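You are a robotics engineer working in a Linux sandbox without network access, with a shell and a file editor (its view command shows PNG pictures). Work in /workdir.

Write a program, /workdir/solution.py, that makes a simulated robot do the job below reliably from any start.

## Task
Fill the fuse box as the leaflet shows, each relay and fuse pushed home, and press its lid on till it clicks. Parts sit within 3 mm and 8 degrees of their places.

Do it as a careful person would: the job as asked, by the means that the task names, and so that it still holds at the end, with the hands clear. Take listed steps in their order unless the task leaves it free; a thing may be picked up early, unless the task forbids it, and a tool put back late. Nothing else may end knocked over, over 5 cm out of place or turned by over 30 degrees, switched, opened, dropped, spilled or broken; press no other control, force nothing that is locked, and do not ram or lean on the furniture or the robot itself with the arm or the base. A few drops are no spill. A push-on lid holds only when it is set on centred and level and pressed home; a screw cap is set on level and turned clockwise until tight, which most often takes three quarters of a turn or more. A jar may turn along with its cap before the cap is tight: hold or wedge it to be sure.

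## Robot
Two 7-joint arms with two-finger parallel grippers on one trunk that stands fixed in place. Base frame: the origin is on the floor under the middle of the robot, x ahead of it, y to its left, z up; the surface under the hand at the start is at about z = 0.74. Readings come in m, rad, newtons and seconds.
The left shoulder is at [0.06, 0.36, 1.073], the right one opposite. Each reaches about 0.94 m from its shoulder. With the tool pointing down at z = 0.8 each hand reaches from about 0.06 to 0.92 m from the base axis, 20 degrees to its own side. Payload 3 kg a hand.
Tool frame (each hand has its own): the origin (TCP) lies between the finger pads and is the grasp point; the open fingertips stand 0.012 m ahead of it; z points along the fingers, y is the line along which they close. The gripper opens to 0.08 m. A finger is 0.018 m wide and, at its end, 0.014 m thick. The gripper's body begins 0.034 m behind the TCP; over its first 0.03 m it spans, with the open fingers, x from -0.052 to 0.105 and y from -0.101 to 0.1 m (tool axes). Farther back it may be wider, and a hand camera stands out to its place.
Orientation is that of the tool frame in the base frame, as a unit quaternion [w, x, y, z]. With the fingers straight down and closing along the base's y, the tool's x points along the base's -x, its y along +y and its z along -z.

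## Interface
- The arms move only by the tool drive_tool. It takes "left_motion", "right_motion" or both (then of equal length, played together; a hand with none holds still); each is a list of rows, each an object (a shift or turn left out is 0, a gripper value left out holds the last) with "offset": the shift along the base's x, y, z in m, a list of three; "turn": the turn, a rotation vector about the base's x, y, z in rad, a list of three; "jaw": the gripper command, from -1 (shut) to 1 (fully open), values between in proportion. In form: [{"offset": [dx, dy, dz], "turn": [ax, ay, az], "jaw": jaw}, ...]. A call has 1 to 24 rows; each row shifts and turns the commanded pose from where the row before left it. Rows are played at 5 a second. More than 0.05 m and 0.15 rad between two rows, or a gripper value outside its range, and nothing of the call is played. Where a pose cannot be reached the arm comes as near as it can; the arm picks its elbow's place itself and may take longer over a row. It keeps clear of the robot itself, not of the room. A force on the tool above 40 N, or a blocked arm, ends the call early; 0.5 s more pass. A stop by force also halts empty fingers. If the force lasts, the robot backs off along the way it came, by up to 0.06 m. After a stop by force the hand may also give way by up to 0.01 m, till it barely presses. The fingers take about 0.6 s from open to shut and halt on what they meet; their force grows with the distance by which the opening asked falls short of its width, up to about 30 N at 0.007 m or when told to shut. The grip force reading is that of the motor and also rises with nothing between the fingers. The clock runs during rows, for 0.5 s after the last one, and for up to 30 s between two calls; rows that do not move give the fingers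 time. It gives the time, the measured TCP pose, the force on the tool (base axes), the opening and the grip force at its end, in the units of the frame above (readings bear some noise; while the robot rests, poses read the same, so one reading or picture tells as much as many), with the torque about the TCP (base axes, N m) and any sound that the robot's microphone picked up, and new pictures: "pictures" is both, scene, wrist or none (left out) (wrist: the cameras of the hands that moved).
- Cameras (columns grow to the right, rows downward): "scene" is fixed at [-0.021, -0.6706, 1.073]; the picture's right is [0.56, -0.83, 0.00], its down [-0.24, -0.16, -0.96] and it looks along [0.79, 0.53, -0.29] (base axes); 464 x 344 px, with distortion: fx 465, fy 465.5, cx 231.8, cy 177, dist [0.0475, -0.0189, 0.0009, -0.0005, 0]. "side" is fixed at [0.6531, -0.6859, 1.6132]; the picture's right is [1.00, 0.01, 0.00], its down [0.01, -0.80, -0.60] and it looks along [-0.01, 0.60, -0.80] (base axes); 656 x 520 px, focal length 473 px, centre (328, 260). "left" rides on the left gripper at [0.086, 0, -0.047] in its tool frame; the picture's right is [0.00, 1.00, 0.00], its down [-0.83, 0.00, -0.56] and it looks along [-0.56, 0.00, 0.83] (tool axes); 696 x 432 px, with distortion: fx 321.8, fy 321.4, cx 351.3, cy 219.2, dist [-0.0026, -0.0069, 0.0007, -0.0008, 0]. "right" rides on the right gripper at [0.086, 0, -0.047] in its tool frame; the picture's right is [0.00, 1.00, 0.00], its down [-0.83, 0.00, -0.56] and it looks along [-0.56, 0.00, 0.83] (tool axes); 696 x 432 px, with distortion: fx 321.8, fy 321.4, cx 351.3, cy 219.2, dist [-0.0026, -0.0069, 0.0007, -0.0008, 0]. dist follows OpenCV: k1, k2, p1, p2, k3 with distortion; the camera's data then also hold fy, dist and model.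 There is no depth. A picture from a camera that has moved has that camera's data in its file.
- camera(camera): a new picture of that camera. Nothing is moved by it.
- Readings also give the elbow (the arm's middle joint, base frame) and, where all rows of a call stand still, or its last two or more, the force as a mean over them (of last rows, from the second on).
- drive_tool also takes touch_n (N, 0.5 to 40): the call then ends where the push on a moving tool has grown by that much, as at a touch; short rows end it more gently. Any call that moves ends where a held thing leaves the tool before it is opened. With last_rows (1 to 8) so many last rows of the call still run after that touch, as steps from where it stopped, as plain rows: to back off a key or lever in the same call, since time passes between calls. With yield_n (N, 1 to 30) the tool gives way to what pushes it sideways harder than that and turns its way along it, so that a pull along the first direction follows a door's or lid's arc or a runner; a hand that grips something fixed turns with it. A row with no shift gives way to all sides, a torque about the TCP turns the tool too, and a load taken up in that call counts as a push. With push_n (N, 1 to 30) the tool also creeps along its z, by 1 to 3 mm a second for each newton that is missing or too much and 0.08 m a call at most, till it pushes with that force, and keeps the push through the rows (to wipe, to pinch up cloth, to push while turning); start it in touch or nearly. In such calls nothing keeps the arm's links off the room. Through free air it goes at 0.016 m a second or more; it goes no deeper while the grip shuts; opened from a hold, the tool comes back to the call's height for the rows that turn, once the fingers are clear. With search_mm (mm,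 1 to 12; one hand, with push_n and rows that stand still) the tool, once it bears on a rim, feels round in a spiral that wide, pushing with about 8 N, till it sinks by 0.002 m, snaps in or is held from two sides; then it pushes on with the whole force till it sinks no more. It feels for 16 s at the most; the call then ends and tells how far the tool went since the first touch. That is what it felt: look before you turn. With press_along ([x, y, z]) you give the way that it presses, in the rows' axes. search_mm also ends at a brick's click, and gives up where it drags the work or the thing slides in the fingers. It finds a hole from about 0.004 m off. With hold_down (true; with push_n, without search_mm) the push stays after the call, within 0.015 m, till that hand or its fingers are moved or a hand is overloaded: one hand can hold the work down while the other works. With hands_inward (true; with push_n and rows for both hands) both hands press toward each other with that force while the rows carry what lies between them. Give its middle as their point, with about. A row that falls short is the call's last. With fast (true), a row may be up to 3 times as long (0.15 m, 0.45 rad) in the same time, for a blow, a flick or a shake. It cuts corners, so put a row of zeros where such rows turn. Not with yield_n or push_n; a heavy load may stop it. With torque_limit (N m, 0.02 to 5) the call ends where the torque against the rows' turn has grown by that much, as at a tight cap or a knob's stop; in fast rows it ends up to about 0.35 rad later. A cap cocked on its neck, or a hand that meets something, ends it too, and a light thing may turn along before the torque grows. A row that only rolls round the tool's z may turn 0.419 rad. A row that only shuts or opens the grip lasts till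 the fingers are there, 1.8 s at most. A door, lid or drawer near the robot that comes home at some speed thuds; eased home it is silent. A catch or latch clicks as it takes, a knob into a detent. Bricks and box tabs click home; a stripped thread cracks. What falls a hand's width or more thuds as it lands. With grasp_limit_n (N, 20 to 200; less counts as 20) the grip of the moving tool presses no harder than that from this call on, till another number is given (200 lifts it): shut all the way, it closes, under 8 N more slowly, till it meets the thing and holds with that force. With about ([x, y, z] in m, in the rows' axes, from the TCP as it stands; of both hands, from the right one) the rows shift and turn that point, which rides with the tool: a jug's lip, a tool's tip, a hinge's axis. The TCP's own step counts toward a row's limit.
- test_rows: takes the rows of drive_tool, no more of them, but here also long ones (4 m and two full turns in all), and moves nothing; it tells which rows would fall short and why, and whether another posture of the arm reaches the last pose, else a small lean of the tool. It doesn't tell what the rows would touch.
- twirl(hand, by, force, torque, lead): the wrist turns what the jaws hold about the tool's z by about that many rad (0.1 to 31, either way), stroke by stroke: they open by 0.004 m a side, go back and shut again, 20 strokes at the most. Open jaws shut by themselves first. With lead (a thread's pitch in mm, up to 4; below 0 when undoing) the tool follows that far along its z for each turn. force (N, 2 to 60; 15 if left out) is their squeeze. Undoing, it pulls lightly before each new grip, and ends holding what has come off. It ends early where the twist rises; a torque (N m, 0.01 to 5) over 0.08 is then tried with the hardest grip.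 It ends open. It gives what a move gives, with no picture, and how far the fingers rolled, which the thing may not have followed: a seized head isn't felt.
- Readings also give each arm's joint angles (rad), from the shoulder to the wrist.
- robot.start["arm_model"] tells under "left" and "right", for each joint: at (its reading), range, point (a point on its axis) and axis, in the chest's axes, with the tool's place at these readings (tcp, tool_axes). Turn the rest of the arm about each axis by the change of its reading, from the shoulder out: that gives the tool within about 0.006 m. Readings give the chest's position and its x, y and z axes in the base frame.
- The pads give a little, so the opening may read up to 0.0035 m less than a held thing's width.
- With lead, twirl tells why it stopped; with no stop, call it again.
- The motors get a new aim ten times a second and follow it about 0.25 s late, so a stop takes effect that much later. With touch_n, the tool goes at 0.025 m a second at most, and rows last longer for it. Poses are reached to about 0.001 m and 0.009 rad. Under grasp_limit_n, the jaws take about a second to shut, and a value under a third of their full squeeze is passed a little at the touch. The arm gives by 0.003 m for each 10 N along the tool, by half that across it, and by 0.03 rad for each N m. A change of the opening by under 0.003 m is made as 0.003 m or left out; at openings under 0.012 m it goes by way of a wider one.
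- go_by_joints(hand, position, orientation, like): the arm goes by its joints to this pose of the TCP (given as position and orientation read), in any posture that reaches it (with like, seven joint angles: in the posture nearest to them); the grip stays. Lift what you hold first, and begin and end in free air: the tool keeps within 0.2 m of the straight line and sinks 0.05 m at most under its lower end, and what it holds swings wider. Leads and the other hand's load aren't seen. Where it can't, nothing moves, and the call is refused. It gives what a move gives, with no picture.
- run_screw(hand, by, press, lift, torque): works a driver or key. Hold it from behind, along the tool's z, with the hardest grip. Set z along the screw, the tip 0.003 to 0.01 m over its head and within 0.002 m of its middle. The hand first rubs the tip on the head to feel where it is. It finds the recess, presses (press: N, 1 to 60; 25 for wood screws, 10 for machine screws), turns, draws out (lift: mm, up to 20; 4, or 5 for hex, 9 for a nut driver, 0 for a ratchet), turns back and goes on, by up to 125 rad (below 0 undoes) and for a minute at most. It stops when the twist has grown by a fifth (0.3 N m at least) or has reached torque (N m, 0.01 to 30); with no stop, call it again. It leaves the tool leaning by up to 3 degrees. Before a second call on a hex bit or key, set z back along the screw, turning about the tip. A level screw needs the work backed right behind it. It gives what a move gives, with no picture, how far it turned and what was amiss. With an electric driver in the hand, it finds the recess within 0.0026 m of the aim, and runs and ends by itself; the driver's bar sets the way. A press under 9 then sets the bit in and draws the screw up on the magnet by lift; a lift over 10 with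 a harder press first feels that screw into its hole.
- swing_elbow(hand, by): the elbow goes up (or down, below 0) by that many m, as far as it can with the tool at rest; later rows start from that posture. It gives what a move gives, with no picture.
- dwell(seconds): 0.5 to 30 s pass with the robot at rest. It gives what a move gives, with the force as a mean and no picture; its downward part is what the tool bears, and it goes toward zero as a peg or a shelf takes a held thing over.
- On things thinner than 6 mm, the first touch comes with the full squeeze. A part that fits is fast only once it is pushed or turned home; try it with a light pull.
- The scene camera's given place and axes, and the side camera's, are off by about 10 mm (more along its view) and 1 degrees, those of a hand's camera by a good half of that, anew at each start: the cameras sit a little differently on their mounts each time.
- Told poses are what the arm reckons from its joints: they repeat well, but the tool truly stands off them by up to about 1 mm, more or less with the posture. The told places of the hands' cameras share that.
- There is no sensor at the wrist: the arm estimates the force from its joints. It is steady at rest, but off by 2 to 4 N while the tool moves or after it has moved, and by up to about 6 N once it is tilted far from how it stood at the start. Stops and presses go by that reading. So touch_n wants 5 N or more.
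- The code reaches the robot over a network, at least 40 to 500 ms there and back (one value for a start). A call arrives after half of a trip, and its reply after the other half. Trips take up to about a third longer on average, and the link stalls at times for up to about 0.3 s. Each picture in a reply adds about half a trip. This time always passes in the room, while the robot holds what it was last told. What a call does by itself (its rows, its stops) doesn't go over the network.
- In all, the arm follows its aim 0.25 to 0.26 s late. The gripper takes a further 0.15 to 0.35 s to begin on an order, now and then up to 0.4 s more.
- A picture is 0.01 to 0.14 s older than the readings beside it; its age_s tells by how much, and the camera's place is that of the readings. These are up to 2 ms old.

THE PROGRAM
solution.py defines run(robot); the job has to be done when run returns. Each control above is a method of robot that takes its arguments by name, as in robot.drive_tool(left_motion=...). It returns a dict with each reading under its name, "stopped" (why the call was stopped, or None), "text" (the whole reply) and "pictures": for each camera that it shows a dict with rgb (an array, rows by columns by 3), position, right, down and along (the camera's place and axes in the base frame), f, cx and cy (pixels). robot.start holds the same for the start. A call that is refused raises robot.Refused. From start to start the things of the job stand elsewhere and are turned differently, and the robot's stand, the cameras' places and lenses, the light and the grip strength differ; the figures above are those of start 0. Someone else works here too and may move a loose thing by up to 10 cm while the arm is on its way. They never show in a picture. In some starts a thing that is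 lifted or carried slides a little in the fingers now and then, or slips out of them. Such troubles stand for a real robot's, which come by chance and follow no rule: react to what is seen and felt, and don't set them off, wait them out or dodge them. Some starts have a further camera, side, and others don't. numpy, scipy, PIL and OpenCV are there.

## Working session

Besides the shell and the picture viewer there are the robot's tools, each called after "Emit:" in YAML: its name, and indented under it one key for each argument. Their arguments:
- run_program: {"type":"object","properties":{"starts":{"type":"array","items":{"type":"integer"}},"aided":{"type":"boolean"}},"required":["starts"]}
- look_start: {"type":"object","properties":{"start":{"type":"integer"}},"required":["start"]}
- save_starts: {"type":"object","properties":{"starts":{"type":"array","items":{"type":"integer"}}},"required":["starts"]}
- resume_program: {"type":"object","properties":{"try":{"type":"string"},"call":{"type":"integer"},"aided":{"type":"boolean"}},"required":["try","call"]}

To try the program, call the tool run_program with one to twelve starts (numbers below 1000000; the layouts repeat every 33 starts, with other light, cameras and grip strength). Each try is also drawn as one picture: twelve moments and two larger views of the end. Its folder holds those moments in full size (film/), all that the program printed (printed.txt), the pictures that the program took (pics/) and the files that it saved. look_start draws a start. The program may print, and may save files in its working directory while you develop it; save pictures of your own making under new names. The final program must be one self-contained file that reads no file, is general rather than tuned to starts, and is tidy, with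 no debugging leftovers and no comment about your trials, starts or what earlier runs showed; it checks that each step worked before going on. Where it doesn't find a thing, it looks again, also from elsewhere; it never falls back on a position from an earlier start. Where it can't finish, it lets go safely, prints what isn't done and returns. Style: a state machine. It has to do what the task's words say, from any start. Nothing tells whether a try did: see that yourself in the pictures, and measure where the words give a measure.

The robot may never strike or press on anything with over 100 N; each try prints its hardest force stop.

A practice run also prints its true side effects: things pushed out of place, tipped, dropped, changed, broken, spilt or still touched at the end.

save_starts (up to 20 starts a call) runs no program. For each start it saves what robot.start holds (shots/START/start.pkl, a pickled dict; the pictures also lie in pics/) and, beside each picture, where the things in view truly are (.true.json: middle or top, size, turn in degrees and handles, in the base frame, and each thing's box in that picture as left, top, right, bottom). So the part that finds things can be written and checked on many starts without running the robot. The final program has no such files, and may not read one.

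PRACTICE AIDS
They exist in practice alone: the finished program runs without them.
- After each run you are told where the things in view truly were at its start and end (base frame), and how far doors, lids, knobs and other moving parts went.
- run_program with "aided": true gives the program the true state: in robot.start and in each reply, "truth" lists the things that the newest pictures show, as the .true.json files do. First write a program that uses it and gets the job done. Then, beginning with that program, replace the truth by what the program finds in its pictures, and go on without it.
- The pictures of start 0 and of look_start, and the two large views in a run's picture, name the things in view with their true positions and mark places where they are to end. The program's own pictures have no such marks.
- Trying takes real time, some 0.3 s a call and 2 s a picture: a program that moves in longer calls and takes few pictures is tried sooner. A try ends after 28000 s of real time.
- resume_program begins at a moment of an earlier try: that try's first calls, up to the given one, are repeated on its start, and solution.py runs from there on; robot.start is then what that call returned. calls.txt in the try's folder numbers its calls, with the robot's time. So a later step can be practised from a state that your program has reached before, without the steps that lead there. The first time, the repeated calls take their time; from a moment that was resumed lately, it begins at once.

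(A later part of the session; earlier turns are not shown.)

```bash
cd /workdir && cat src/a_core.py src/b_model.py
```

```text
"""Fill the fuse box as the leaflet shows and press its lid on.

The parts lie on their sides. One hand picks a part up, the other takes it by
its head and pushes it into its socket. Everything is located with the two hand
cameras, which are first calibrated on the socket outlines printed on the box.
Lengths are in metres and angles in radians unless a name says otherwise.
"""
import itertools
import math
from collections import Counter
from contextlib import suppress
from dataclasses import dataclass, field, replace
from enum import Enum, auto
from functools import cached_property

import cv2
import numpy as np
from scipy import ndimage
from scipy.optimize import least_squares
from scipy.spatial.transform import Rotation

MM = 1e-3
DEG = math.pi / 180
EX, EY, EZ = np.eye(3)
HANDS = ("left", "right")
SIDE = {"left": 1.0, "right": -1.0}
OTHER = {"left": "right", "right": "left"}


# ---------------------------------------------------------------- geometry

def vec(*values):
    return np.array(values, float)


def unit(v):
    return v / max(np.linalg.norm(v), 1e-12)


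def wrap(angle, period=2 * math.pi):
    return (angle + period / 2) % period - period / 2


def rot(rotvec):
    return cv2.Rodrigues(np.asarray(rotvec, float))[0]


def rotvec_of(matrix):
    return Rotation.from_matrix(matrix).as_rotvec()


class Pose:
    """A rigid placement: position p and axes as the columns of R."""

    def __init__(self, p=(0, 0, 0), R=np.eye(3)):
        self.p, self.R = np.array(p, float), np.array(R, float)

    def __matmul__(self, other):
        return Pose(self.p + self.R @ other.p, self.R @ other.R)

    def inv(self):
        return Pose(-self.R.T @ self.p, self.R.T)

    def of(self, points):
        """Own coordinates to outer ones."""
        return np.asarray(points, float) @ self.R.T + self.p

    def into(self, points):
        """Outer coordinates to own ones."""
        return (np.asarray(points, float) - self.p) @ self.R

    def moved(self, shift):
        return Pose(self.p + shift, self.R)

    def nudged(self, twist):
        """Shifted and turned along its own axes by six small numbers."""
        return self @ Pose(twist[:3], rot(twist[3:]))

    @property
    def yaw(self):
        return math.atan2(self.R[1, 0], self.R[0, 0])


def flat_pose(x, y, z, yaw):
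    return Pose((x, y, z), rot(EZ * yaw))


def pointing_down(yaw=0.0, pitch=0.0):
    """Tool axes. At yaw 0 the camera looks away from the robot; pitch raises its view."""
    return rot(EZ * yaw) @ rot(-EY * pitch) @ np.diag([-1.0, 1.0, -1.0])


def mm_and_degrees(twist):
    return vec(*twist) * np.repeat([MM, DEG], 3)


def ramp(value, zero, one):
    return np.clip((value - zero) / (one - zero), 0, 1)


class Blocks:
    """A set of cuboids, each with its centre, axes and half sizes."""

    def __init__(self, centres, axes, halves):
        self.centres, self.axes, self.halves = centres, axes, halves

    @classmethod
    def from_mm(cls, *bounds):
        """Each is given as (x from, x to, y from, y to, z from, z to)."""
        ends = np.array(bounds, float).reshape(-1, 3, 2) * MM
        return cls(ends.mean(2), np.tile(np.eye(3), (len(ends), 1, 1)), np.abs(ends[..., 1] - ends[..., 0]) / 2)

    @classmethod
    def join(cls, sets):
        sets = [cls.from_mm(), *sets]
        return cls(*(np.concatenate([getattr(s, name) for s in sets]) for name in ("centres", "axes", "halves")))

    def __add__(self, other):
        return Blocks.join([self, other])

    def __len__(self):
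        return len(self.centres)

    def __getitem__(self, chosen):
        return Blocks(self.centres[chosen], self.axes[chosen], self.halves[chosen])

    def at(self, pose):
        return Blocks(pose.of(self.centres), pose.R @ self.axes, self.halves)

    def grown(self, margin):
        return Blocks(self.centres, self.axes, self.halves + margin)

    def corners(self):
        signs = np.array(list(itertools.product((-1, 1), repeat=3)))
        return (self.centres[:, None] + np.einsum("bij,bkj->bki", self.axes, signs * self.halves[:, None]))

    def distances(self, points):
        """From each point to each cuboid."""
        local = np.einsum("...bi,bij->...bj", np.asarray(points)[..., None, :] - self.centres, self.axes)
        return np.linalg.norm(np.maximum(np.abs(local) - self.halves, 0), axis=-1)

    def first_hit(self, eye, targets):
        """At what fraction of the way from the eye to each target a cuboid is met (inf: never)."""
        nearest = np.full(len(targets), np.inf)
        for centre, axes, half in zip(self.centres, self.axes, self.halves):
            start, ways = ((eye - centre) @ axes)[:, None], axes.T @ (targets - eye).T + 1e-12
            one, two = (-half[:, None] - start) / ways, (half[:, None] - start) / ways
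            enter, leave = np.minimum(one, two).max(0), np.maximum(one, two).min(0)
            nearest = np.where((enter < leave) & (enter > 0), np.minimum(nearest, enter), nearest)
        return nearest

    def gaps(self, other, beyond=0.03):
        """For each cuboid the gap to the nearest of the others; below zero where they overlap."""
        result = np.full(len(self), beyond)
        mine, theirs = np.nonzero(other.distances(self.centres) - np.linalg.norm(self.halves, axis=1)[:, None] < beyond)
        turn = np.einsum("nji,njk->nik", self.axes[mine], other.axes[theirs])
        shift = np.einsum("nji,nj->ni", self.axes[mine], other.centres[theirs] - self.centres[mine])
        own, foreign = np.broadcast_to(np.eye(3), turn.shape), turn.transpose(0, 2, 1)
        crossed = np.cross(own[:, :, None], foreign[:, None]).reshape(-1, 9, 3)
        ways = np.concatenate([own, foreign, crossed / np.maximum(np.linalg.norm(crossed, axis=2, keepdims=True), 0.01)], 1)
        apart = (np.abs(ways @ shift[..., None]) - np.abs(ways) @ self.halves[mine][..., None]
                 - np.abs(ways @ turn) @ other.halves[theirs][..., None])[..., 0]
        np.minimum.at(result, mine, np.where(np.linalg.norm(ways, axis=2) > 0.99, apart, -1).max(1))
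        return result


NO_BLOCKS = Blocks.join([])


# ----------------------------------------------------------------- cameras

MAT_COLOUR = vec(84, 128, 109)


class View:
    """One picture, with the poses of the camera and the tool that it was taken from."""

    def __init__(self, picture, hand, opening):
        self.hand, self.opening, self.rgb = hand, opening, picture["rgb"]
        self.focal = vec(picture["f"], picture.get("fy", picture["f"]))
        self.centre = vec(picture["cx"], picture["cy"])
        self.dist = np.array(picture.get("dist", np.zeros(5)), float)
        self.size = vec(self.rgb.shape[1], self.rgb.shape[0])
        axes = np.array([picture["right"], picture["down"], picture["along"]], float).T
        self.told = Pose(picture["position"], Rotation.from_matrix(axes).as_matrix())
        self.tool = self.pose = self.told

    def place(self, told_mount, mount, shift):
        self.tool = (self.told @ told_mount.inv()).moved(shift)
        self.pose = self.tool @ mount
        return self

    @cached_property
    def grey(self):
        return cv2.cvtColor(self.rgb, cv2.COLOR_RGB2GRAY).astype(np.float32)

    @cached_property
    def colour(self):
        """The picture with its cast and exposure taken out by means of the bench's green mat."""
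        pixels = self.rgb[::4, ::4].reshape(-1, 3).astype(float)
        red, green, blue = pixels.T
        mat = pixels[(green > red * 1.15) & (green > blue * 1.03) & (green > 50)]
        gain = MAT_COLOUR / np.median(mat, 0) if len(mat) > 500 else np.ones(3)
        return (self.rgb * gain).astype(np.float32)

    def project(self, points, pose=None):
        q = (pose or self.pose).into(points)
        depth = np.maximum(q[..., 2], 1e-3)
        x, y = np.clip(q[..., 0] / depth, -2, 2), np.clip(q[..., 1] / depth, -2, 2)
        k1, k2, p1, p2, k3 = self.dist
        r = np.minimum(x * x + y * y, 2.5)
        gain = 1 + r * (k1 + r * (k2 + r * k3))
        bent = np.stack([x * gain + 2 * p1 * x * y + p2 * (r + 2 * x * x),
                         y * gain + p1 * (r + 2 * y * y) + 2 * p2 * x * y], -1)
        return bent * self.focal + self.centre

    def rays(self, pixels):
        pixels = np.asarray(pixels, float)
        matrix = np.array([[self.focal[0], 0, self.centre[0]], [0, self.focal[1], self.centre[1]], [0, 0, 1]])
        flat = cv2.undistortPoints(pixels.reshape(-1, 1, 2), matrix, self.dist).reshape(-1, 2)
        return (np.c_[flat, np.ones(len(flat))] @ self.pose.R.T).reshape(pixels.shape[:-1] + (3,))

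    def inside(self, pixels, margin=2):
        return np.all((pixels >= margin) & (pixels <= self.size - 1 - margin), -1)

    def scale_at(self, point):
        """Pixels per metre at a point."""
        return self.focal[0] / max(self.pose.into(point)[2], 0.02)


def sample(image, pixels):
    """Bilinear samples of an image at an array of (column, row) pairs."""
    shape = pixels.shape[:-1]
    flat = pixels.reshape(-1, 2).astype(np.float32)
    count = len(flat)
    if count == 0:
        return np.zeros(shape + image.shape[2:], image.dtype)
    grid = np.resize(flat, (-(-count // 256), 256, 2))
    out = cv2.remap(image, grid, None, cv2.INTER_LINEAR, borderMode=cv2.BORDER_REPLICATE)
    return out.reshape((-1,) + image.shape[2:])[:count].reshape(shape + image.shape[2:])


def peak_offsets(response, steps):
    """Place and height of each row's highest value, between the samples."""
    rows = np.arange(len(response))
    best = np.clip(response.argmax(1), 1, response.shape[1] - 2)
    before, at, after = (response[rows, best + k] for k in (-1, 0, 1))
    bend = np.minimum(before - 2 * at + after, -1e-6)
    shift = np.clip(0.5 * (before - after) / bend, -1, 1)
    return steps[best] + shift * (steps[1] - steps[0]), np.where((at >= before) & (at >= after), at, 0)


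def image_normals(view, points, tangents, pose=None):
    pixels = view.project(points, pose)
    along = view.project(points + tangents * 0.2 * MM, pose) - pixels
    along /= np.maximum(np.linalg.norm(along, axis=-1, keepdims=True), 1e-9)
    return pixels, np.stack([-along[..., 1], along[..., 0]], -1)


# ------------------------------------------------- what the things look like

def shade(rgb):
    """Hue in degrees, saturation and brightness of balanced colours."""
    red, green, blue = rgb[..., 0], rgb[..., 1], rgb[..., 2]
    total = red + green + blue
    a, b = (red - green) / (total + 30), (red + green - 2 * blue) / (total + 30) / math.sqrt(3)
    return np.degrees(np.arctan2(b, a)), np.hypot(a, b), total / 3


# Hue, its tolerance, and the saturation and brightness from which on a colour counts.
HUES = {"blue": (-105, 25, 0.11, 0), "brown": (50, 16, 0.12, 0), "pink": (2, 28, 0.045, 0),
        "green": (161, 13, 0.15, 0), "yellow": (86, 14, 0.16, 60), "red": (32, 11, 0.2, 0),
        "orange": (56, 11, 0.25, 55), "brass": (78, 24, 0.11, 0), "mat": (183, 20, 0.1, 0)}


def likeness(colour, shades):
    """How much, from 0 to 1, pixels look like a named colour."""
    hue, saturation, light = shades
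    if colour == "pale":
        return ramp(light, 95, 135) * ramp(saturation, 0.095, 0.055)
    if colour == "dull":
        return ramp(light, 215, 180) * ramp(saturation, 0.095, 0.055)
    if colour == "tin":
        return ramp(light, 40, 70) * ramp(saturation, 0.1, 0.055)
    if colour == "dark":
        return ramp(light, 65, 40)
    if colour == "smoke":
        return ramp(saturation, 0.115, 0.08)
    middle, tolerance, least, lit = HUES[colour]
    like = ramp(np.abs(wrap(hue - middle, 360)), 1.5 * tolerance, 0.6 * tolerance)
    like = like * ramp(saturation, 0.7 * least, 1.3 * least) * ramp(light, 0.6 * lit - 1, 1.2 * lit)
    return like * ramp(light, 150, 115) * ramp(saturation, 0.5, 0.4) if colour == "brown" else like


class Shape:
    """Cuboids with points along their edges, for finding a thing in pictures."""

    def __init__(self, blocks, spacing=4 * MM, bevel=0.25 * MM):
        self.blocks, rows = blocks, []
        for index, (centre, half) in enumerate(zip(blocks.centres, blocks.halves)):
            for along in range(3):
                count = int(np.clip(round(2 * half[along] / spacing), 0, 12))
                for one, two, k in itertools.product((-1, 1), (-1, 1), range(count)):
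                    tangent, first, second = np.roll(np.eye(3), -along, 0) * vec(1, one, two)[:, None]
                    point = centre + (half - bevel) * (first + second + tangent * 0.9 * ((2 * k + 1) / count - 1))
                    rows.append((point, tangent, first, second, index, 2 * half[along] / count))
        self.points, self.tangents, self.first, self.second, self.owner, self.lengths = map(np.array, zip(*rows))


STANCES = {"x up": np.array([EZ, -EY, EX]).T, "y up": np.array([EY, EZ, EX]).T,
           "head up": np.eye(3), "head down": np.diag([1.0, -1.0, -1.0])}


def stance_of(pose):
    up = np.abs(pose.R[2]).argmax()
    return list(STANCES)[up + (up == 2 and pose.R[2, 2] < 0)]


@dataclass(frozen=True)
class Kind:
    """A kind of part. Its frame lies where housing and contacts meet, z points to
    its head, and x runs from the front of the box to the back once it is seated."""
    name: str
    body: tuple        # size of the housing in mm
    contacts: tuple    # (x, y, size x, size y) of each blade or plug in mm
    contact_mm: float
    metal: str         # colour of the contacts; empty for a plug of the housing's colour
    outline: tuple     # size of the white outline round its socket in mm
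    giver_mm: float    # place along z of the fingers that pick it up
    taker_mm: float    # place along z of the fingers that take it over
    stances: tuple     # the ways it mostly lies

    @cached_property
    def size(self):
        return vec(*self.body) * MM

    @cached_property
    def middle(self):
        return EZ * self.size[2] / 2

    @cached_property
    def shape(self):
        x, y, z = self.body
        return Shape(Blocks.from_mm((-x / 2, x / 2, -y / 2, y / 2, 0, z), *(
            (u - du / 2, u + du / 2, v - dv / 2, v + dv / 2, -self.contact_mm, 0) for u, v, du, dv in self.contacts)))

    @cached_property
    def bulk(self):
        """The housing, and one cuboid round all the contacts."""
        corners = self.shape.blocks[1:].corners().reshape(-1, 3) / MM
        return self.shape.blocks[:1] + Blocks.from_mm(np.c_[corners.min(0), corners.max(0)].ravel())

    def resting(self, stance):
        """Its pose on a level surface, with the middle of the housing above the origin."""
        pose = Pose(R=STANCES[stance])
        pose = pose.moved(-pose.of(self.middle))
        return pose.moved(-EZ * pose.of(self.bulk.corners())[..., 2].min())

    def equals(self, pose):
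        """The poses that look the same as a given one."""
        count = 4 if self.body[0] == self.body[1] else 2
        return [pose @ flat_pose(0, 0, 0, 2 * math.pi * k / count) for k in range(count)]

    def colours(self, colour):
        """What to look for on the housing and on each contact."""
        colour = colour if colour in HUES else "dull"
        return [colour] + [self.metal or colour] * len(self.contacts)


SQUARE = Kind("square relay", (28, 28, 25),
              ((8.6, 0, 1.4, 6.3), (-8.6, 0, 1.4, 6.3), (0, 8.6, 6.3, 1.4), (0, -8.6, 6.3, 1.4)),
              12, "brass", (30.1, 30.1), 3.0, 24.0, ("x up",))
NARROW = Kind("narrow relay", (23, 15.5, 25), ((7, 0, 1.4, 6.3), (0, 0, 1.4, 6.3), (-7, 0, 1.4, 6.3)),
              12, "brass", (25.1, 17.6), 0.5, 25.5, ("y up", "x up"))
CARTRIDGE = Kind("cartridge fuse", (12, 14, 19), ((0, 0, 9.6, 11.6),), 8, "", (11.5, 13.5), -2.5, 21.5, ("x up", "y up"))
MAXI = Kind("maxi fuse", (9, 29, 21.5), ((0, 8, 1.2, 8), (0, -8, 1.2, 8)),
            12.5, "tin", (11.1, 31.1), 0.5, 21.5, ("x up",))
KINDS = (SQUARE, NARROW, CARTRIDGE, MAXI)


@dataclass(frozen=True)
class Socket:
    kind: Kind
    colour: str
    x_mm: float
    y_mm: float

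    @property
    def place(self):
        return Pose((self.x_mm * MM, self.y_mm * MM, 0))

    def __str__(self):
        return f"{self.colour} {self.kind.name} (socket at {self.x_mm:g}, {self.y_mm:g} mm)"


# Steps 2 to 5 of the leaflet, each from left to right, in the frame of the box's deck.
LEAFLET_STEPS = (
    [Socket(SQUARE, c, 44, y) for c, y in zip(("black", "grey", "black", "grey"), (81, 27, -27, -81))],
    [Socket(NARROW, c, 0, y) for c, y in zip(("blue", "brown", "blue"), (95, 66, 37))],
    [Socket(CARTRIDGE, c, 0, y)
     for c, y in zip(("pink", "green", "yellow", "pink", "green"), (4, -21, -46, -71, -96))],
    [Socket(MAXI, c, -44, y)
     for c, y in zip(("red", "yellow", "green", "blue", "green", "orange"), (90, 54, 18, -18, -54, -90))],
)
SOCKETS = [socket for step in LEAFLET_STEPS for socket in step]
DECK_HEIGHT = 50 * MM


def both_sides(*bounds):
    return Blocks.from_mm(*bounds, *((x0, x1, -y1, -y0, z0, z1) for x0, x1, y0, y1, z0, z1 in bounds))


# The bench, in a frame that lies on the mat under the middle of the box.
BOX = Blocks.from_mm((-73, 73, -118, 118, 6, 38), (-68, 68, -113, 113, 38, 50))
PLATES = Blocks.from_mm((-91, 91, -140, 140, 0, 7)) + both_sides((-52, 72, 163, 346, 0, 3.5))
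HOLDERS = both_sides((-52, 72, 174, 335, 0, 19))
CORNERS = both_sides((46, 85, 118, 129, 0, 20), (-85, -46, 118, 129, 0, 20),
                     (73, 85, 90, 129, 0, 20), (-85, -73, 90, 129, 0, 20))
BOLTS = both_sides(*((x - 3, x + 3, y - 3, y + 3, 0, z) for x, y, z in
                     ((20, 131, 10), (-20, 131, 10), (60, 168, 7), (-41, 168, 7), (60, 341, 7), (-41, 341, 7))))
BINS = Blocks.from_mm((-32, 165, 486, 640, 0, 110), (-32, 440, -650, -490, 0, 110), (468, 560, -800, 800, 0, 90))
MAT = Blocks.from_mm((-350, 470, -680, 680, -40, 0))

# The leaflet from the middle of its lower edge, and the lid from the middle of its rim.
LEAFLET = (Blocks.from_mm((0, 20, -212, 212, 0, 310)).at(Pose(R=rot(EY * 21 * DEG)))
           + Blocks.from_mm((0, 190, -212, 212, 0, 4), (70, 120, -100, 100, 0, 150)))
LID = Shape(Blocks.from_mm((-73, 73, -118, 118, 0, 43.5), (-5, 5, -35, 35, 43.5, 60.5)), 8 * MM)
HANDLE = Shape(LID.blocks[1:])
LID_TOP, HANDLE_TOP, LID_SEAT = 43.5 * MM, 60.5 * MM, 40.8 * MM
LID_WEIGHT = 3.0

# The camera as the data sheet places it in the tool frame.
TOLD_MOUNT = Pose((0.086, 0, -0.047), rot(-EY * 34.3 * DEG) @ rot(EZ * 90 * DEG))
TIP = 12 * MM
PAD_GIVE = 0.9 * MM
PALM = Blocks.from_mm((-18, 18, -102, 102, -60, -35), (-30, 30, -104, 104, -110, -60), (-53, -28, -17, 17, -90, -46),
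                      (20, 80, -12, 12, -100, -55), (73, 113, -16, 16, -90, -43), (-50, 50, -50, 50, -270, -110))


def fingers(inner, outer=None):
    """The room that the fingers take at one opening, or on their way between two."""
    near, far = inner / MM / 2, (outer or inner) / MM / 2
    return both_sides((-9, 9, near, far + 14.5, 3, 12), (-9.5, 9.5, near, far + 17.5, -7, 3),
                      (-10.5, 10.5, near + 5, far + 23, -17, -7), (-10.5, 10.5, near, far + 27, -35, -17))
```

```bash
cd /workdir && cat src/c_box.py src/d_fit.py
```

```text
# ------------------------------------------- finding the box and the mounts

def outline_points(sockets, count=6):
    """Points on the printed socket outlines, and the lines' directions there."""
    points, tangents = [], []
    for socket in sockets:
        half = vec(*socket.kind.outline, 0) * MM / 2
        for across, along in ((EX, EY), (EY, EX)):
            for side, t in itertools.product((-1, 1), np.linspace(-0.8, 0.8, count)):
                points.append(socket.place.p + half * (side * across + t * along))
                tangents.append(along)
    return np.array(points), np.array(tangents)


def rough_box(view, around, span):
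    """Best match of the socket outlines near a place: (score, camera pose over the deck).
    The camera may sit well off its told place along its view, so that is searched too."""
    half = np.array([70, 120])
    template = np.zeros(2 * half, np.float32)
    marks = np.round(outline_points(SOCKETS, 60)[0][:, :2] / MM).astype(int) + half
    template[marks[:, 0], marks[:, 1]] = 1
    template = cv2.GaussianBlur(template, (0, 0), 1.2)
    template -= cv2.GaussianBlur(template, (0, 0), 4)
    extent = half + np.round(vec(*span) / MM).astype(int)
    grid = np.stack(np.meshgrid(*(np.arange(-e, e) for e in extent), 0, indexing="ij"), -1)[:, :, 0] * MM

    def match(slide, yaw):
        frame, camera = flat_pose(*around, yaw), view.pose @ Pose(EZ * slide)
        pixels = view.project(frame.of(grid), camera)
        lines = cv2.morphologyEx(np.log(sample(view.grey, pixels) + 20), cv2.MORPH_TOPHAT, np.ones((5, 5)))
        lines = (np.minimum(lines, 0.5) * view.inside(pixels)).astype(np.float32)
        scores = cv2.matchTemplate(lines, template, cv2.TM_CCORR) / np.sum(template ** 2)
        row, column = np.unravel_index(scores.argmax(), scores.shape)
        return float(scores[row, column]), slide, yaw, frame @ Pose(grid[row + half[0], column + half[1]])

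    def best_of(slides, yaws):
        return max((match(slide, yaw) for slide in slides for yaw in yaws), key=lambda m: m[0])

    _, slide, yaw, _ = best_of(np.arange(-24, 37, 12) * MM, vec(-3, 0, 3) * DEG)
    _, slide, yaw, _ = best_of(slide + vec(-8, -4, 0, 4, 8) * MM, [yaw])
    score, slide, yaw, deck = best_of([slide], yaw + vec(-2, -1, 0, 1, 2) * DEG)
    return score, deck.inv() @ view.pose @ Pose(EZ * slide), deck


def find_lines(view, points, tangents, reach, pose=None):
    """Nearest bright line to each point: its pixel, the normal, and whether it showed."""
    pixels, normals = image_normals(view, points, tangents, pose)
    steps = np.arange(-reach - 2, reach + 2.01, 0.5)
    profile = sample(view.grey, pixels[:, None] + normals[:, None] * steps[None, :, None])
    response = -ndimage.gaussian_filter1d(profile, 1.6, axis=1, order=2)[:, 3:-3]
    offsets, height = peak_offsets(response, steps[3:-3])
    return pixels + normals * offsets[:, None], normals, view.inside(pixels, reach + 3) & (height > 0.8)


def camera_over_deck(view, guess):
    """The camera's pose in the deck's frame from the outlines alone, or None."""
    pose = guess
    plain = [socket for socket in SOCKETS if socket.kind is not CARTRIDGE]
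    for sockets, reach in ((plain, 6), (plain, 4), (plain, 2), (SOCKETS, 1.5)):
        points, tangents = outline_points(sockets)
        found, normals, seen = find_lines(view, points, tangents, reach, pose)
        if seen.sum() < 100:
            return None

        def misses(twist):
            return ((view.project(points[seen], pose.nudged(twist)) - found[seen]) * normals[seen]).sum(1)

        fit = least_squares(misses, np.zeros(6), loss="cauchy", f_scale=reach / 6, x_scale=[MM] * 3 + [0.005] * 3)
        pose = pose.nudged(fit.x)
    return pose if np.mean(np.abs(fit.fun) < 0.4) > 0.6 else None


def pad_edges(opening):
    """Edges of the finger pads that face the camera, and the way to their dark side."""
    points, tangents, inward = [], [], []
    for side in (-1, 1):
        for z in np.linspace(-4, 6, 6):
            points.append(vec(9, side * (opening / MM / 2 + 9.3), z) * MM)
            tangents.append(EZ)
            inward.append(-side * EY)
        for y in np.linspace(2, 8, 6):
            points.append(vec(9, side * (opening / MM / 2 + y), 9.6) * MM)
            tangents.append(EY)
            inward.append(-EZ)
    return np.array(points), np.array(tangents), np.array(inward)


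def find_pad_edges(view, mount):
    points, tangents, inward = pad_edges(view.opening)
    pixels, normals = image_normals(view, points, tangents, mount)
    normals *= np.sign(((pixels - view.project(points + inward * MM, mount)) * normals).sum(1))[:, None]
    steps = np.arange(-10, 10.01, 0.5)
    profile = sample(view.grey, pixels[:, None] + normals[:, None] * steps[None, :, None])
    offsets, height = peak_offsets(ndimage.gaussian_filter1d(profile, 2, axis=1, order=1), steps)
    seen = (height > 3) & view.inside(pixels)
    return points[seen], (pixels + normals * offsets[:, None])[seen], normals[seen]


def solve_mount(sightings, deck):
    """What agrees best with several (view, camera over deck) pairs and with the places of the
    fingers in those views: the camera's mount as told and as it is, and the deck's pose."""
    guess = np.r_[np.zeros(7), deck.p, deck.yaw]
    pads = []

    def unpack(x):
        return TOLD_MOUNT @ Pose(EZ * x[6]), TOLD_MOUNT.nudged(x[:6]), flat_pose(*x[7:])

    def misses(x):
        told_mount, mount, deck = unpack(x)
        out = [x[:3] / 0.02, x[3:6] / 0.03, x[6:7] / 0.005]
        for view, camera in sightings:
            seen = view.told @ told_mount.inv() @ mount @ camera.inv()
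            out += [(seen.p - deck.p) / (0.25 * MM), rotvec_of(seen.R @ deck.R.T) / (0.1 * DEG)]
        for view, points, found, normals in pads:
            out.append(((view.project(points, mount) - found) * normals).sum(1) / 1.5)
        return np.concatenate(out)

    guess = least_squares(misses, guess, x_scale=MM, loss="soft_l1").x
    for _ in range(2):
        pads = [(view, *find_pad_edges(view, unpack(guess)[1])) for view, _ in sightings]
        guess = least_squares(misses, guess, x_scale=MM, loss="soft_l1").x
    return unpack(guess)


# ------------------------------------------------ fitting things to pictures

class Contour:
    """The edge points of a shape that show in one view, with their outward normals there."""

    def __init__(self, shape, colours, pose, view, screen):
        eye = pose.into(view.pose.p)
        facing = [((eye - shape.points) * normal).sum(1) > 0 for normal in (shape.first, shape.second)]
        shown = (facing[0] | facing[1]) & (shape.blocks.grown(-0.5 * MM).first_hit(eye, shape.points) > 1)
        points = pose.of(shape.points)
        pixels, normals = image_normals(view, points, shape.tangents @ pose.R.T)
        outward = view.project(pose.of(shape.points + (shape.first + shape.second) * MM)) - pixels
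        normals *= np.sign((outward * normals).sum(1))[:, None]
        shown &= view.inside(pixels, 3) & (screen.first_hit(view.pose.p, points) > 0.985)
        colours = np.array(colours)
        rim = facing[0] != facing[1]
        if len(colours) > 1 and colours[0] == colours[1]:
            aside = shape.points + (shape.first + shape.second) * MM
            rim &= np.isinf(shape.blocks.first_hit(eye, aside))
        sight = shape.points - eye
        slant = np.linalg.norm(np.cross(shape.tangents, sight), axis=1) / np.linalg.norm(sight, axis=1)
        self.view, self.scale = view, view.scale_at(pose.p)
        self.points, self.pixels, self.normals = points[shown], pixels[shown], normals[shown]
        self.rim, self.colours, self.main = rim[shown], colours[shape.owner[shown]], shape.owner[shown] == 0
        self.weights = (shape.lengths * slant * self.scale / 10)[shown] * np.where(self.main, 1, 0.6)

    def slopes(self):
        """Pixels that each point moves along its normal for each metre along x, y and z."""
        moved = self.view.project(self.points[:, None] + np.eye(3) * 0.1 * MM) - self.pixels[:, None]
        return (moved * self.normals[:, None]).sum(2) / (0.1 * MM)

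    def responses(self, reach, blur):
        """Along each normal, every half pixel: how much the thing's colour ends there, and
        how much of an edge of any kind there is."""
        steps = np.arange(-reach, reach + 0.25, 0.5)
        aside = self.normals[:, None, ::-1] * vec(1, -1) * 1.2
        line = self.pixels[:, None] + self.normals[:, None] * steps[:, None]
        rgb = sum(sample(self.view.colour, line + aside * k) for k in (-1, 0, 1)) / 3
        shades, like = shade(rgb), np.zeros(rgb.shape[:2])
        for colour in set(self.colours):
            chosen = self.colours == colour
            like[chosen] = likeness(colour, [value[chosen] for value in shades])
        gain = 2 * blur * math.sqrt(2 * math.pi)
        ending = -ndimage.gaussian_filter1d(like, 2 * blur, axis=1, order=1, mode="nearest") * gain
        change = np.linalg.norm(ndimage.gaussian_filter1d(rgb, 2 * blur, axis=1, order=1, mode="nearest"), axis=2) * gain
        return ending * self.rim[:, None], change / (change + 0.5 * shades[2] + 15)

    def merit(self, reach, blur):
        ending, change = self.responses(reach, blur)
        return (ending + change * np.where(self.rim, 0.9, 0.6)[:, None]) * self.weights[:, None]


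def merit_at(table, offsets):
    """Sum of the contour points' merits for each row of offsets, in pixels."""
    last = table.shape[1] - 1
    place = np.clip(offsets * 2 + last / 2, 0, last - 1e-6)
    whole = place.astype(int)
    flat, index = table.ravel(), whole + np.arange(len(table)) * table.shape[1]
    return (flat[index] + (flat[index + 1] - flat[index]) * (place - whole)).sum(-1)


def twisted(pose, frame, twist):
    """The pose after a shift and a turn along the axes of a frame, about that frame's origin."""
    return frame.nudged(twist) @ frame.inv() @ pose


def align(shape, colours, pose, sights, frame, spread):
    """The pose near a given one that best fits the edges in some (view, what may hide it) pairs.
    The spread tells how far it may be off along and about the frame's axes."""
    random, twist, spread = np.random.default_rng(0), np.zeros(6), np.asarray(spread, float)
    for narrowing in (1.0, 0.35, 0.12):
        contours = [Contour(shape, colours, twisted(pose, frame, twist), *sight) for sight in sights]
        contours = [contour for contour in contours if len(contour.points) > 3]
        if not contours:
            break
        slopes = np.vstack([contour.slopes() for contour in contours]) @ frame.R
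        levers = frame.into(np.vstack([contour.points for contour in contours])) - twist[:3]
        jacobian = np.c_[slopes, np.cross(levers, slopes)] * spread
        blur = float(np.clip(0.3 * narrowing * np.median(np.linalg.norm(jacobian, axis=1)), 0.9, 3))
        reach = math.ceil(min(3 * narrowing * np.linalg.norm(jacobian, axis=1).max() + 3 * blur, 45))
        table = np.vstack([contour.merit(reach, blur) for contour in contours])
        so_far, mean, root = twist / np.maximum(spread, 1e-9), np.zeros(6), np.eye(6) * narrowing
        for _ in range(9):
            trials = mean + random.standard_normal((240, 6)) @ root.T
            merit = merit_at(table, trials @ jacobian.T) - 0.25 * ((trials + so_far) ** 2).sum(1)
            best = trials[np.argsort(merit)[-30:]]
            root = np.linalg.cholesky((best - mean).T @ (best - mean) / len(best) + 1e-8 * np.eye(6))
            mean = best.mean(0)
        twist = twist + mean * spread
    return twisted(pose, frame, twist)


def agreement(shape, colours, pose, sights):
    """How well, from about 0 to 1, the pictures show the thing at a pose, and how many
    pixels of its outline that rests on."""
    total = weight = 0.0
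    for sight in sights:
        contour = Contour(shape, colours, pose, *sight)
        if len(contour.points) > 3:
            ending, change = (values[:, 8:13].max(1) for values in contour.responses(5, 1.1))
            total += (np.where(contour.rim, 0.7 * ending + 0.5 * change, 0.5 * change) * contour.weights).sum()
            weight += (np.where(contour.rim, 1, 0.35) * contour.weights).sum()
    return total / max(weight, 1e-6), 10 * weight


def sweep(shape, colours, lying, place, sights, radius, yaws):
    """For each yaw, the best pose of a thing that lies level within a radius of a place."""
    steps = np.linspace(-radius, radius, 2 * math.ceil(radius / (1.6 * MM)) + 1)
    shifts = np.array([(x, y, 0) for x in steps for y in steps if math.hypot(x, y) <= radius * 1.05])
    found = []
    for yaw in yaws:
        pose, merit, weight = flat_pose(*place, yaw) @ lying, np.zeros(len(shifts)), 1e-6
        for sight in sights:
            contour = Contour(shape, colours, pose, *sight)
            if len(contour.points) > 3:
                blur = max(contour.scale * 1.1 * MM, 1.0)
                table = contour.merit(math.ceil(contour.scale * radius * 1.3 + 2 * blur), blur)
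                merit += merit_at(table, shifts @ contour.slopes().T)
                weight += (np.where(contour.rim, 1, 0.35) * contour.weights).sum()
        found.append((merit.max() / weight, pose.moved(shifts[merit.argmax()])))
    return sorted(found, key=lambda item: -item[0])


def with_hand(view, screen):
    """A view and all that may hide something in it, the hand's own fingers included."""
    return view, screen + fingers(view.opening).grown(1.5 * MM).at(view.tool)


def clearest(views, screen, point, count):
    """The few views that show a point largest and from above, but from different sides."""
    rated = []
    for view in views:
        sight = with_hand(view, screen)
        around = point + vec(0, 0, 0, 1, 0, 0, -1, 0, 0, 0, 1, 0, 0, -1, 0).reshape(-1, 3) * 12 * MM
        shown = np.mean(view.inside(view.project(around), 4) & (view.pose.into(around)[:, 2] > 0.03)
                        & (sight[1].first_hit(view.pose.p, around) > 0.96))
        way = unit(view.pose.p - point)
        if shown > 0.5:
            rated.append([shown ** 2 * math.sqrt(max(way[2], 0.05)) / np.linalg.norm(view.pose.p - point), way, sight])
    chosen = []
    while rated and len(chosen) < count:
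        rated.sort(key=lambda item: item[0])
        _, way, sight = rated.pop()
        chosen.append(sight)
        for item in rated:
            item[0] *= 0.4 + 0.6 * ramp(np.linalg.norm(item[1] - way), 0, 0.45)
    return chosen


def vote(views, screen, grid, colours):
    """For each colour, how much the views agree that the points of a grid have it."""
    points = grid.reshape(-1, 3)
    totals, weights = {colour: np.zeros(len(points)) for colour in colours}, np.full(len(points), 0.3)
    for view in views:
        pixels = view.project(points)
        seen = np.flatnonzero(view.inside(pixels) & (view.pose.into(points)[:, 2] > 0.03))
        hit = with_hand(view, screen)[1].first_hit(view.pose.p, points[seen])
        seen, backed = seen[hit > 1], np.isfinite(hit[hit > 1])
        away = view.pose.p - points[seen]
        weight = 0.3 * away[:, 2] ** 2 / np.linalg.norm(away, axis=1) ** 4 / 3
        shades = shade(sample(view.colour, pixels[seen]))
        weights[seen] += weight
        for colour in colours:
            like = likeness(colour, shades)
            totals[colour][seen] += weight * (np.where(backed, 0.3 * like, like) if colour not in HUES else like)
    return {colour: (total / weights).reshape(grid.shape[:2]) for colour, total in totals.items()}


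def level_grid(frame, xs, ys, height, step):
    x, y = np.meshgrid(np.arange(*xs, step), np.arange(*ys, step), indexing="ij")
    return frame.of(np.stack([x, y, np.full_like(x, height)], -1))


def peaks(votes, grid, size, least, count):
    """The highest few places of a vote map, smoothed to a thing's size."""
    cells = size / np.linalg.norm(grid[1, 0] - grid[0, 0])
    smooth = ndimage.gaussian_filter(votes, cells / 3.5)
    tops = (smooth == ndimage.maximum_filter(smooth, 2 * int(cells * 0.6) + 1)) & (smooth > least)
    order = np.argsort(-smooth[tops])[:count]
    return list(grid[tops][order])


def best_placement(votes, grid, inside, outside, yaws):
    """Where on a vote map a footprint has most votes inside it and fewest round it: (score, pose)."""
    step = np.linalg.norm(grid[1, 0] - grid[0, 0])
    half = math.ceil(np.linalg.norm((inside + outside).corners()[..., :2], axis=-1).max() / step)
    cells = level_grid(Pose(), (-half, half + 1), (-half, half + 1), 0, 1) * step
    found = []
    for yaw in yaws:
        within, near = (blocks.distances(flat_pose(0, 0, 0, yaw).into(cells)).min(-1) == 0 for blocks in (inside, outside))
        template = within / within.sum() - (near & ~within) / (near & ~within).sum()
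        scores = cv2.filter2D(votes.astype(np.float32), -1, template, borderType=cv2.BORDER_CONSTANT)
        best = np.unravel_index(scores.argmax(), scores.shape)
        found.append((float(scores[best]), flat_pose(*grid[best], yaw + math.atan2(*(grid[1, 0] - grid[0, 0])[1::-1]))))
    return max(found, key=lambda item: item[0])
```

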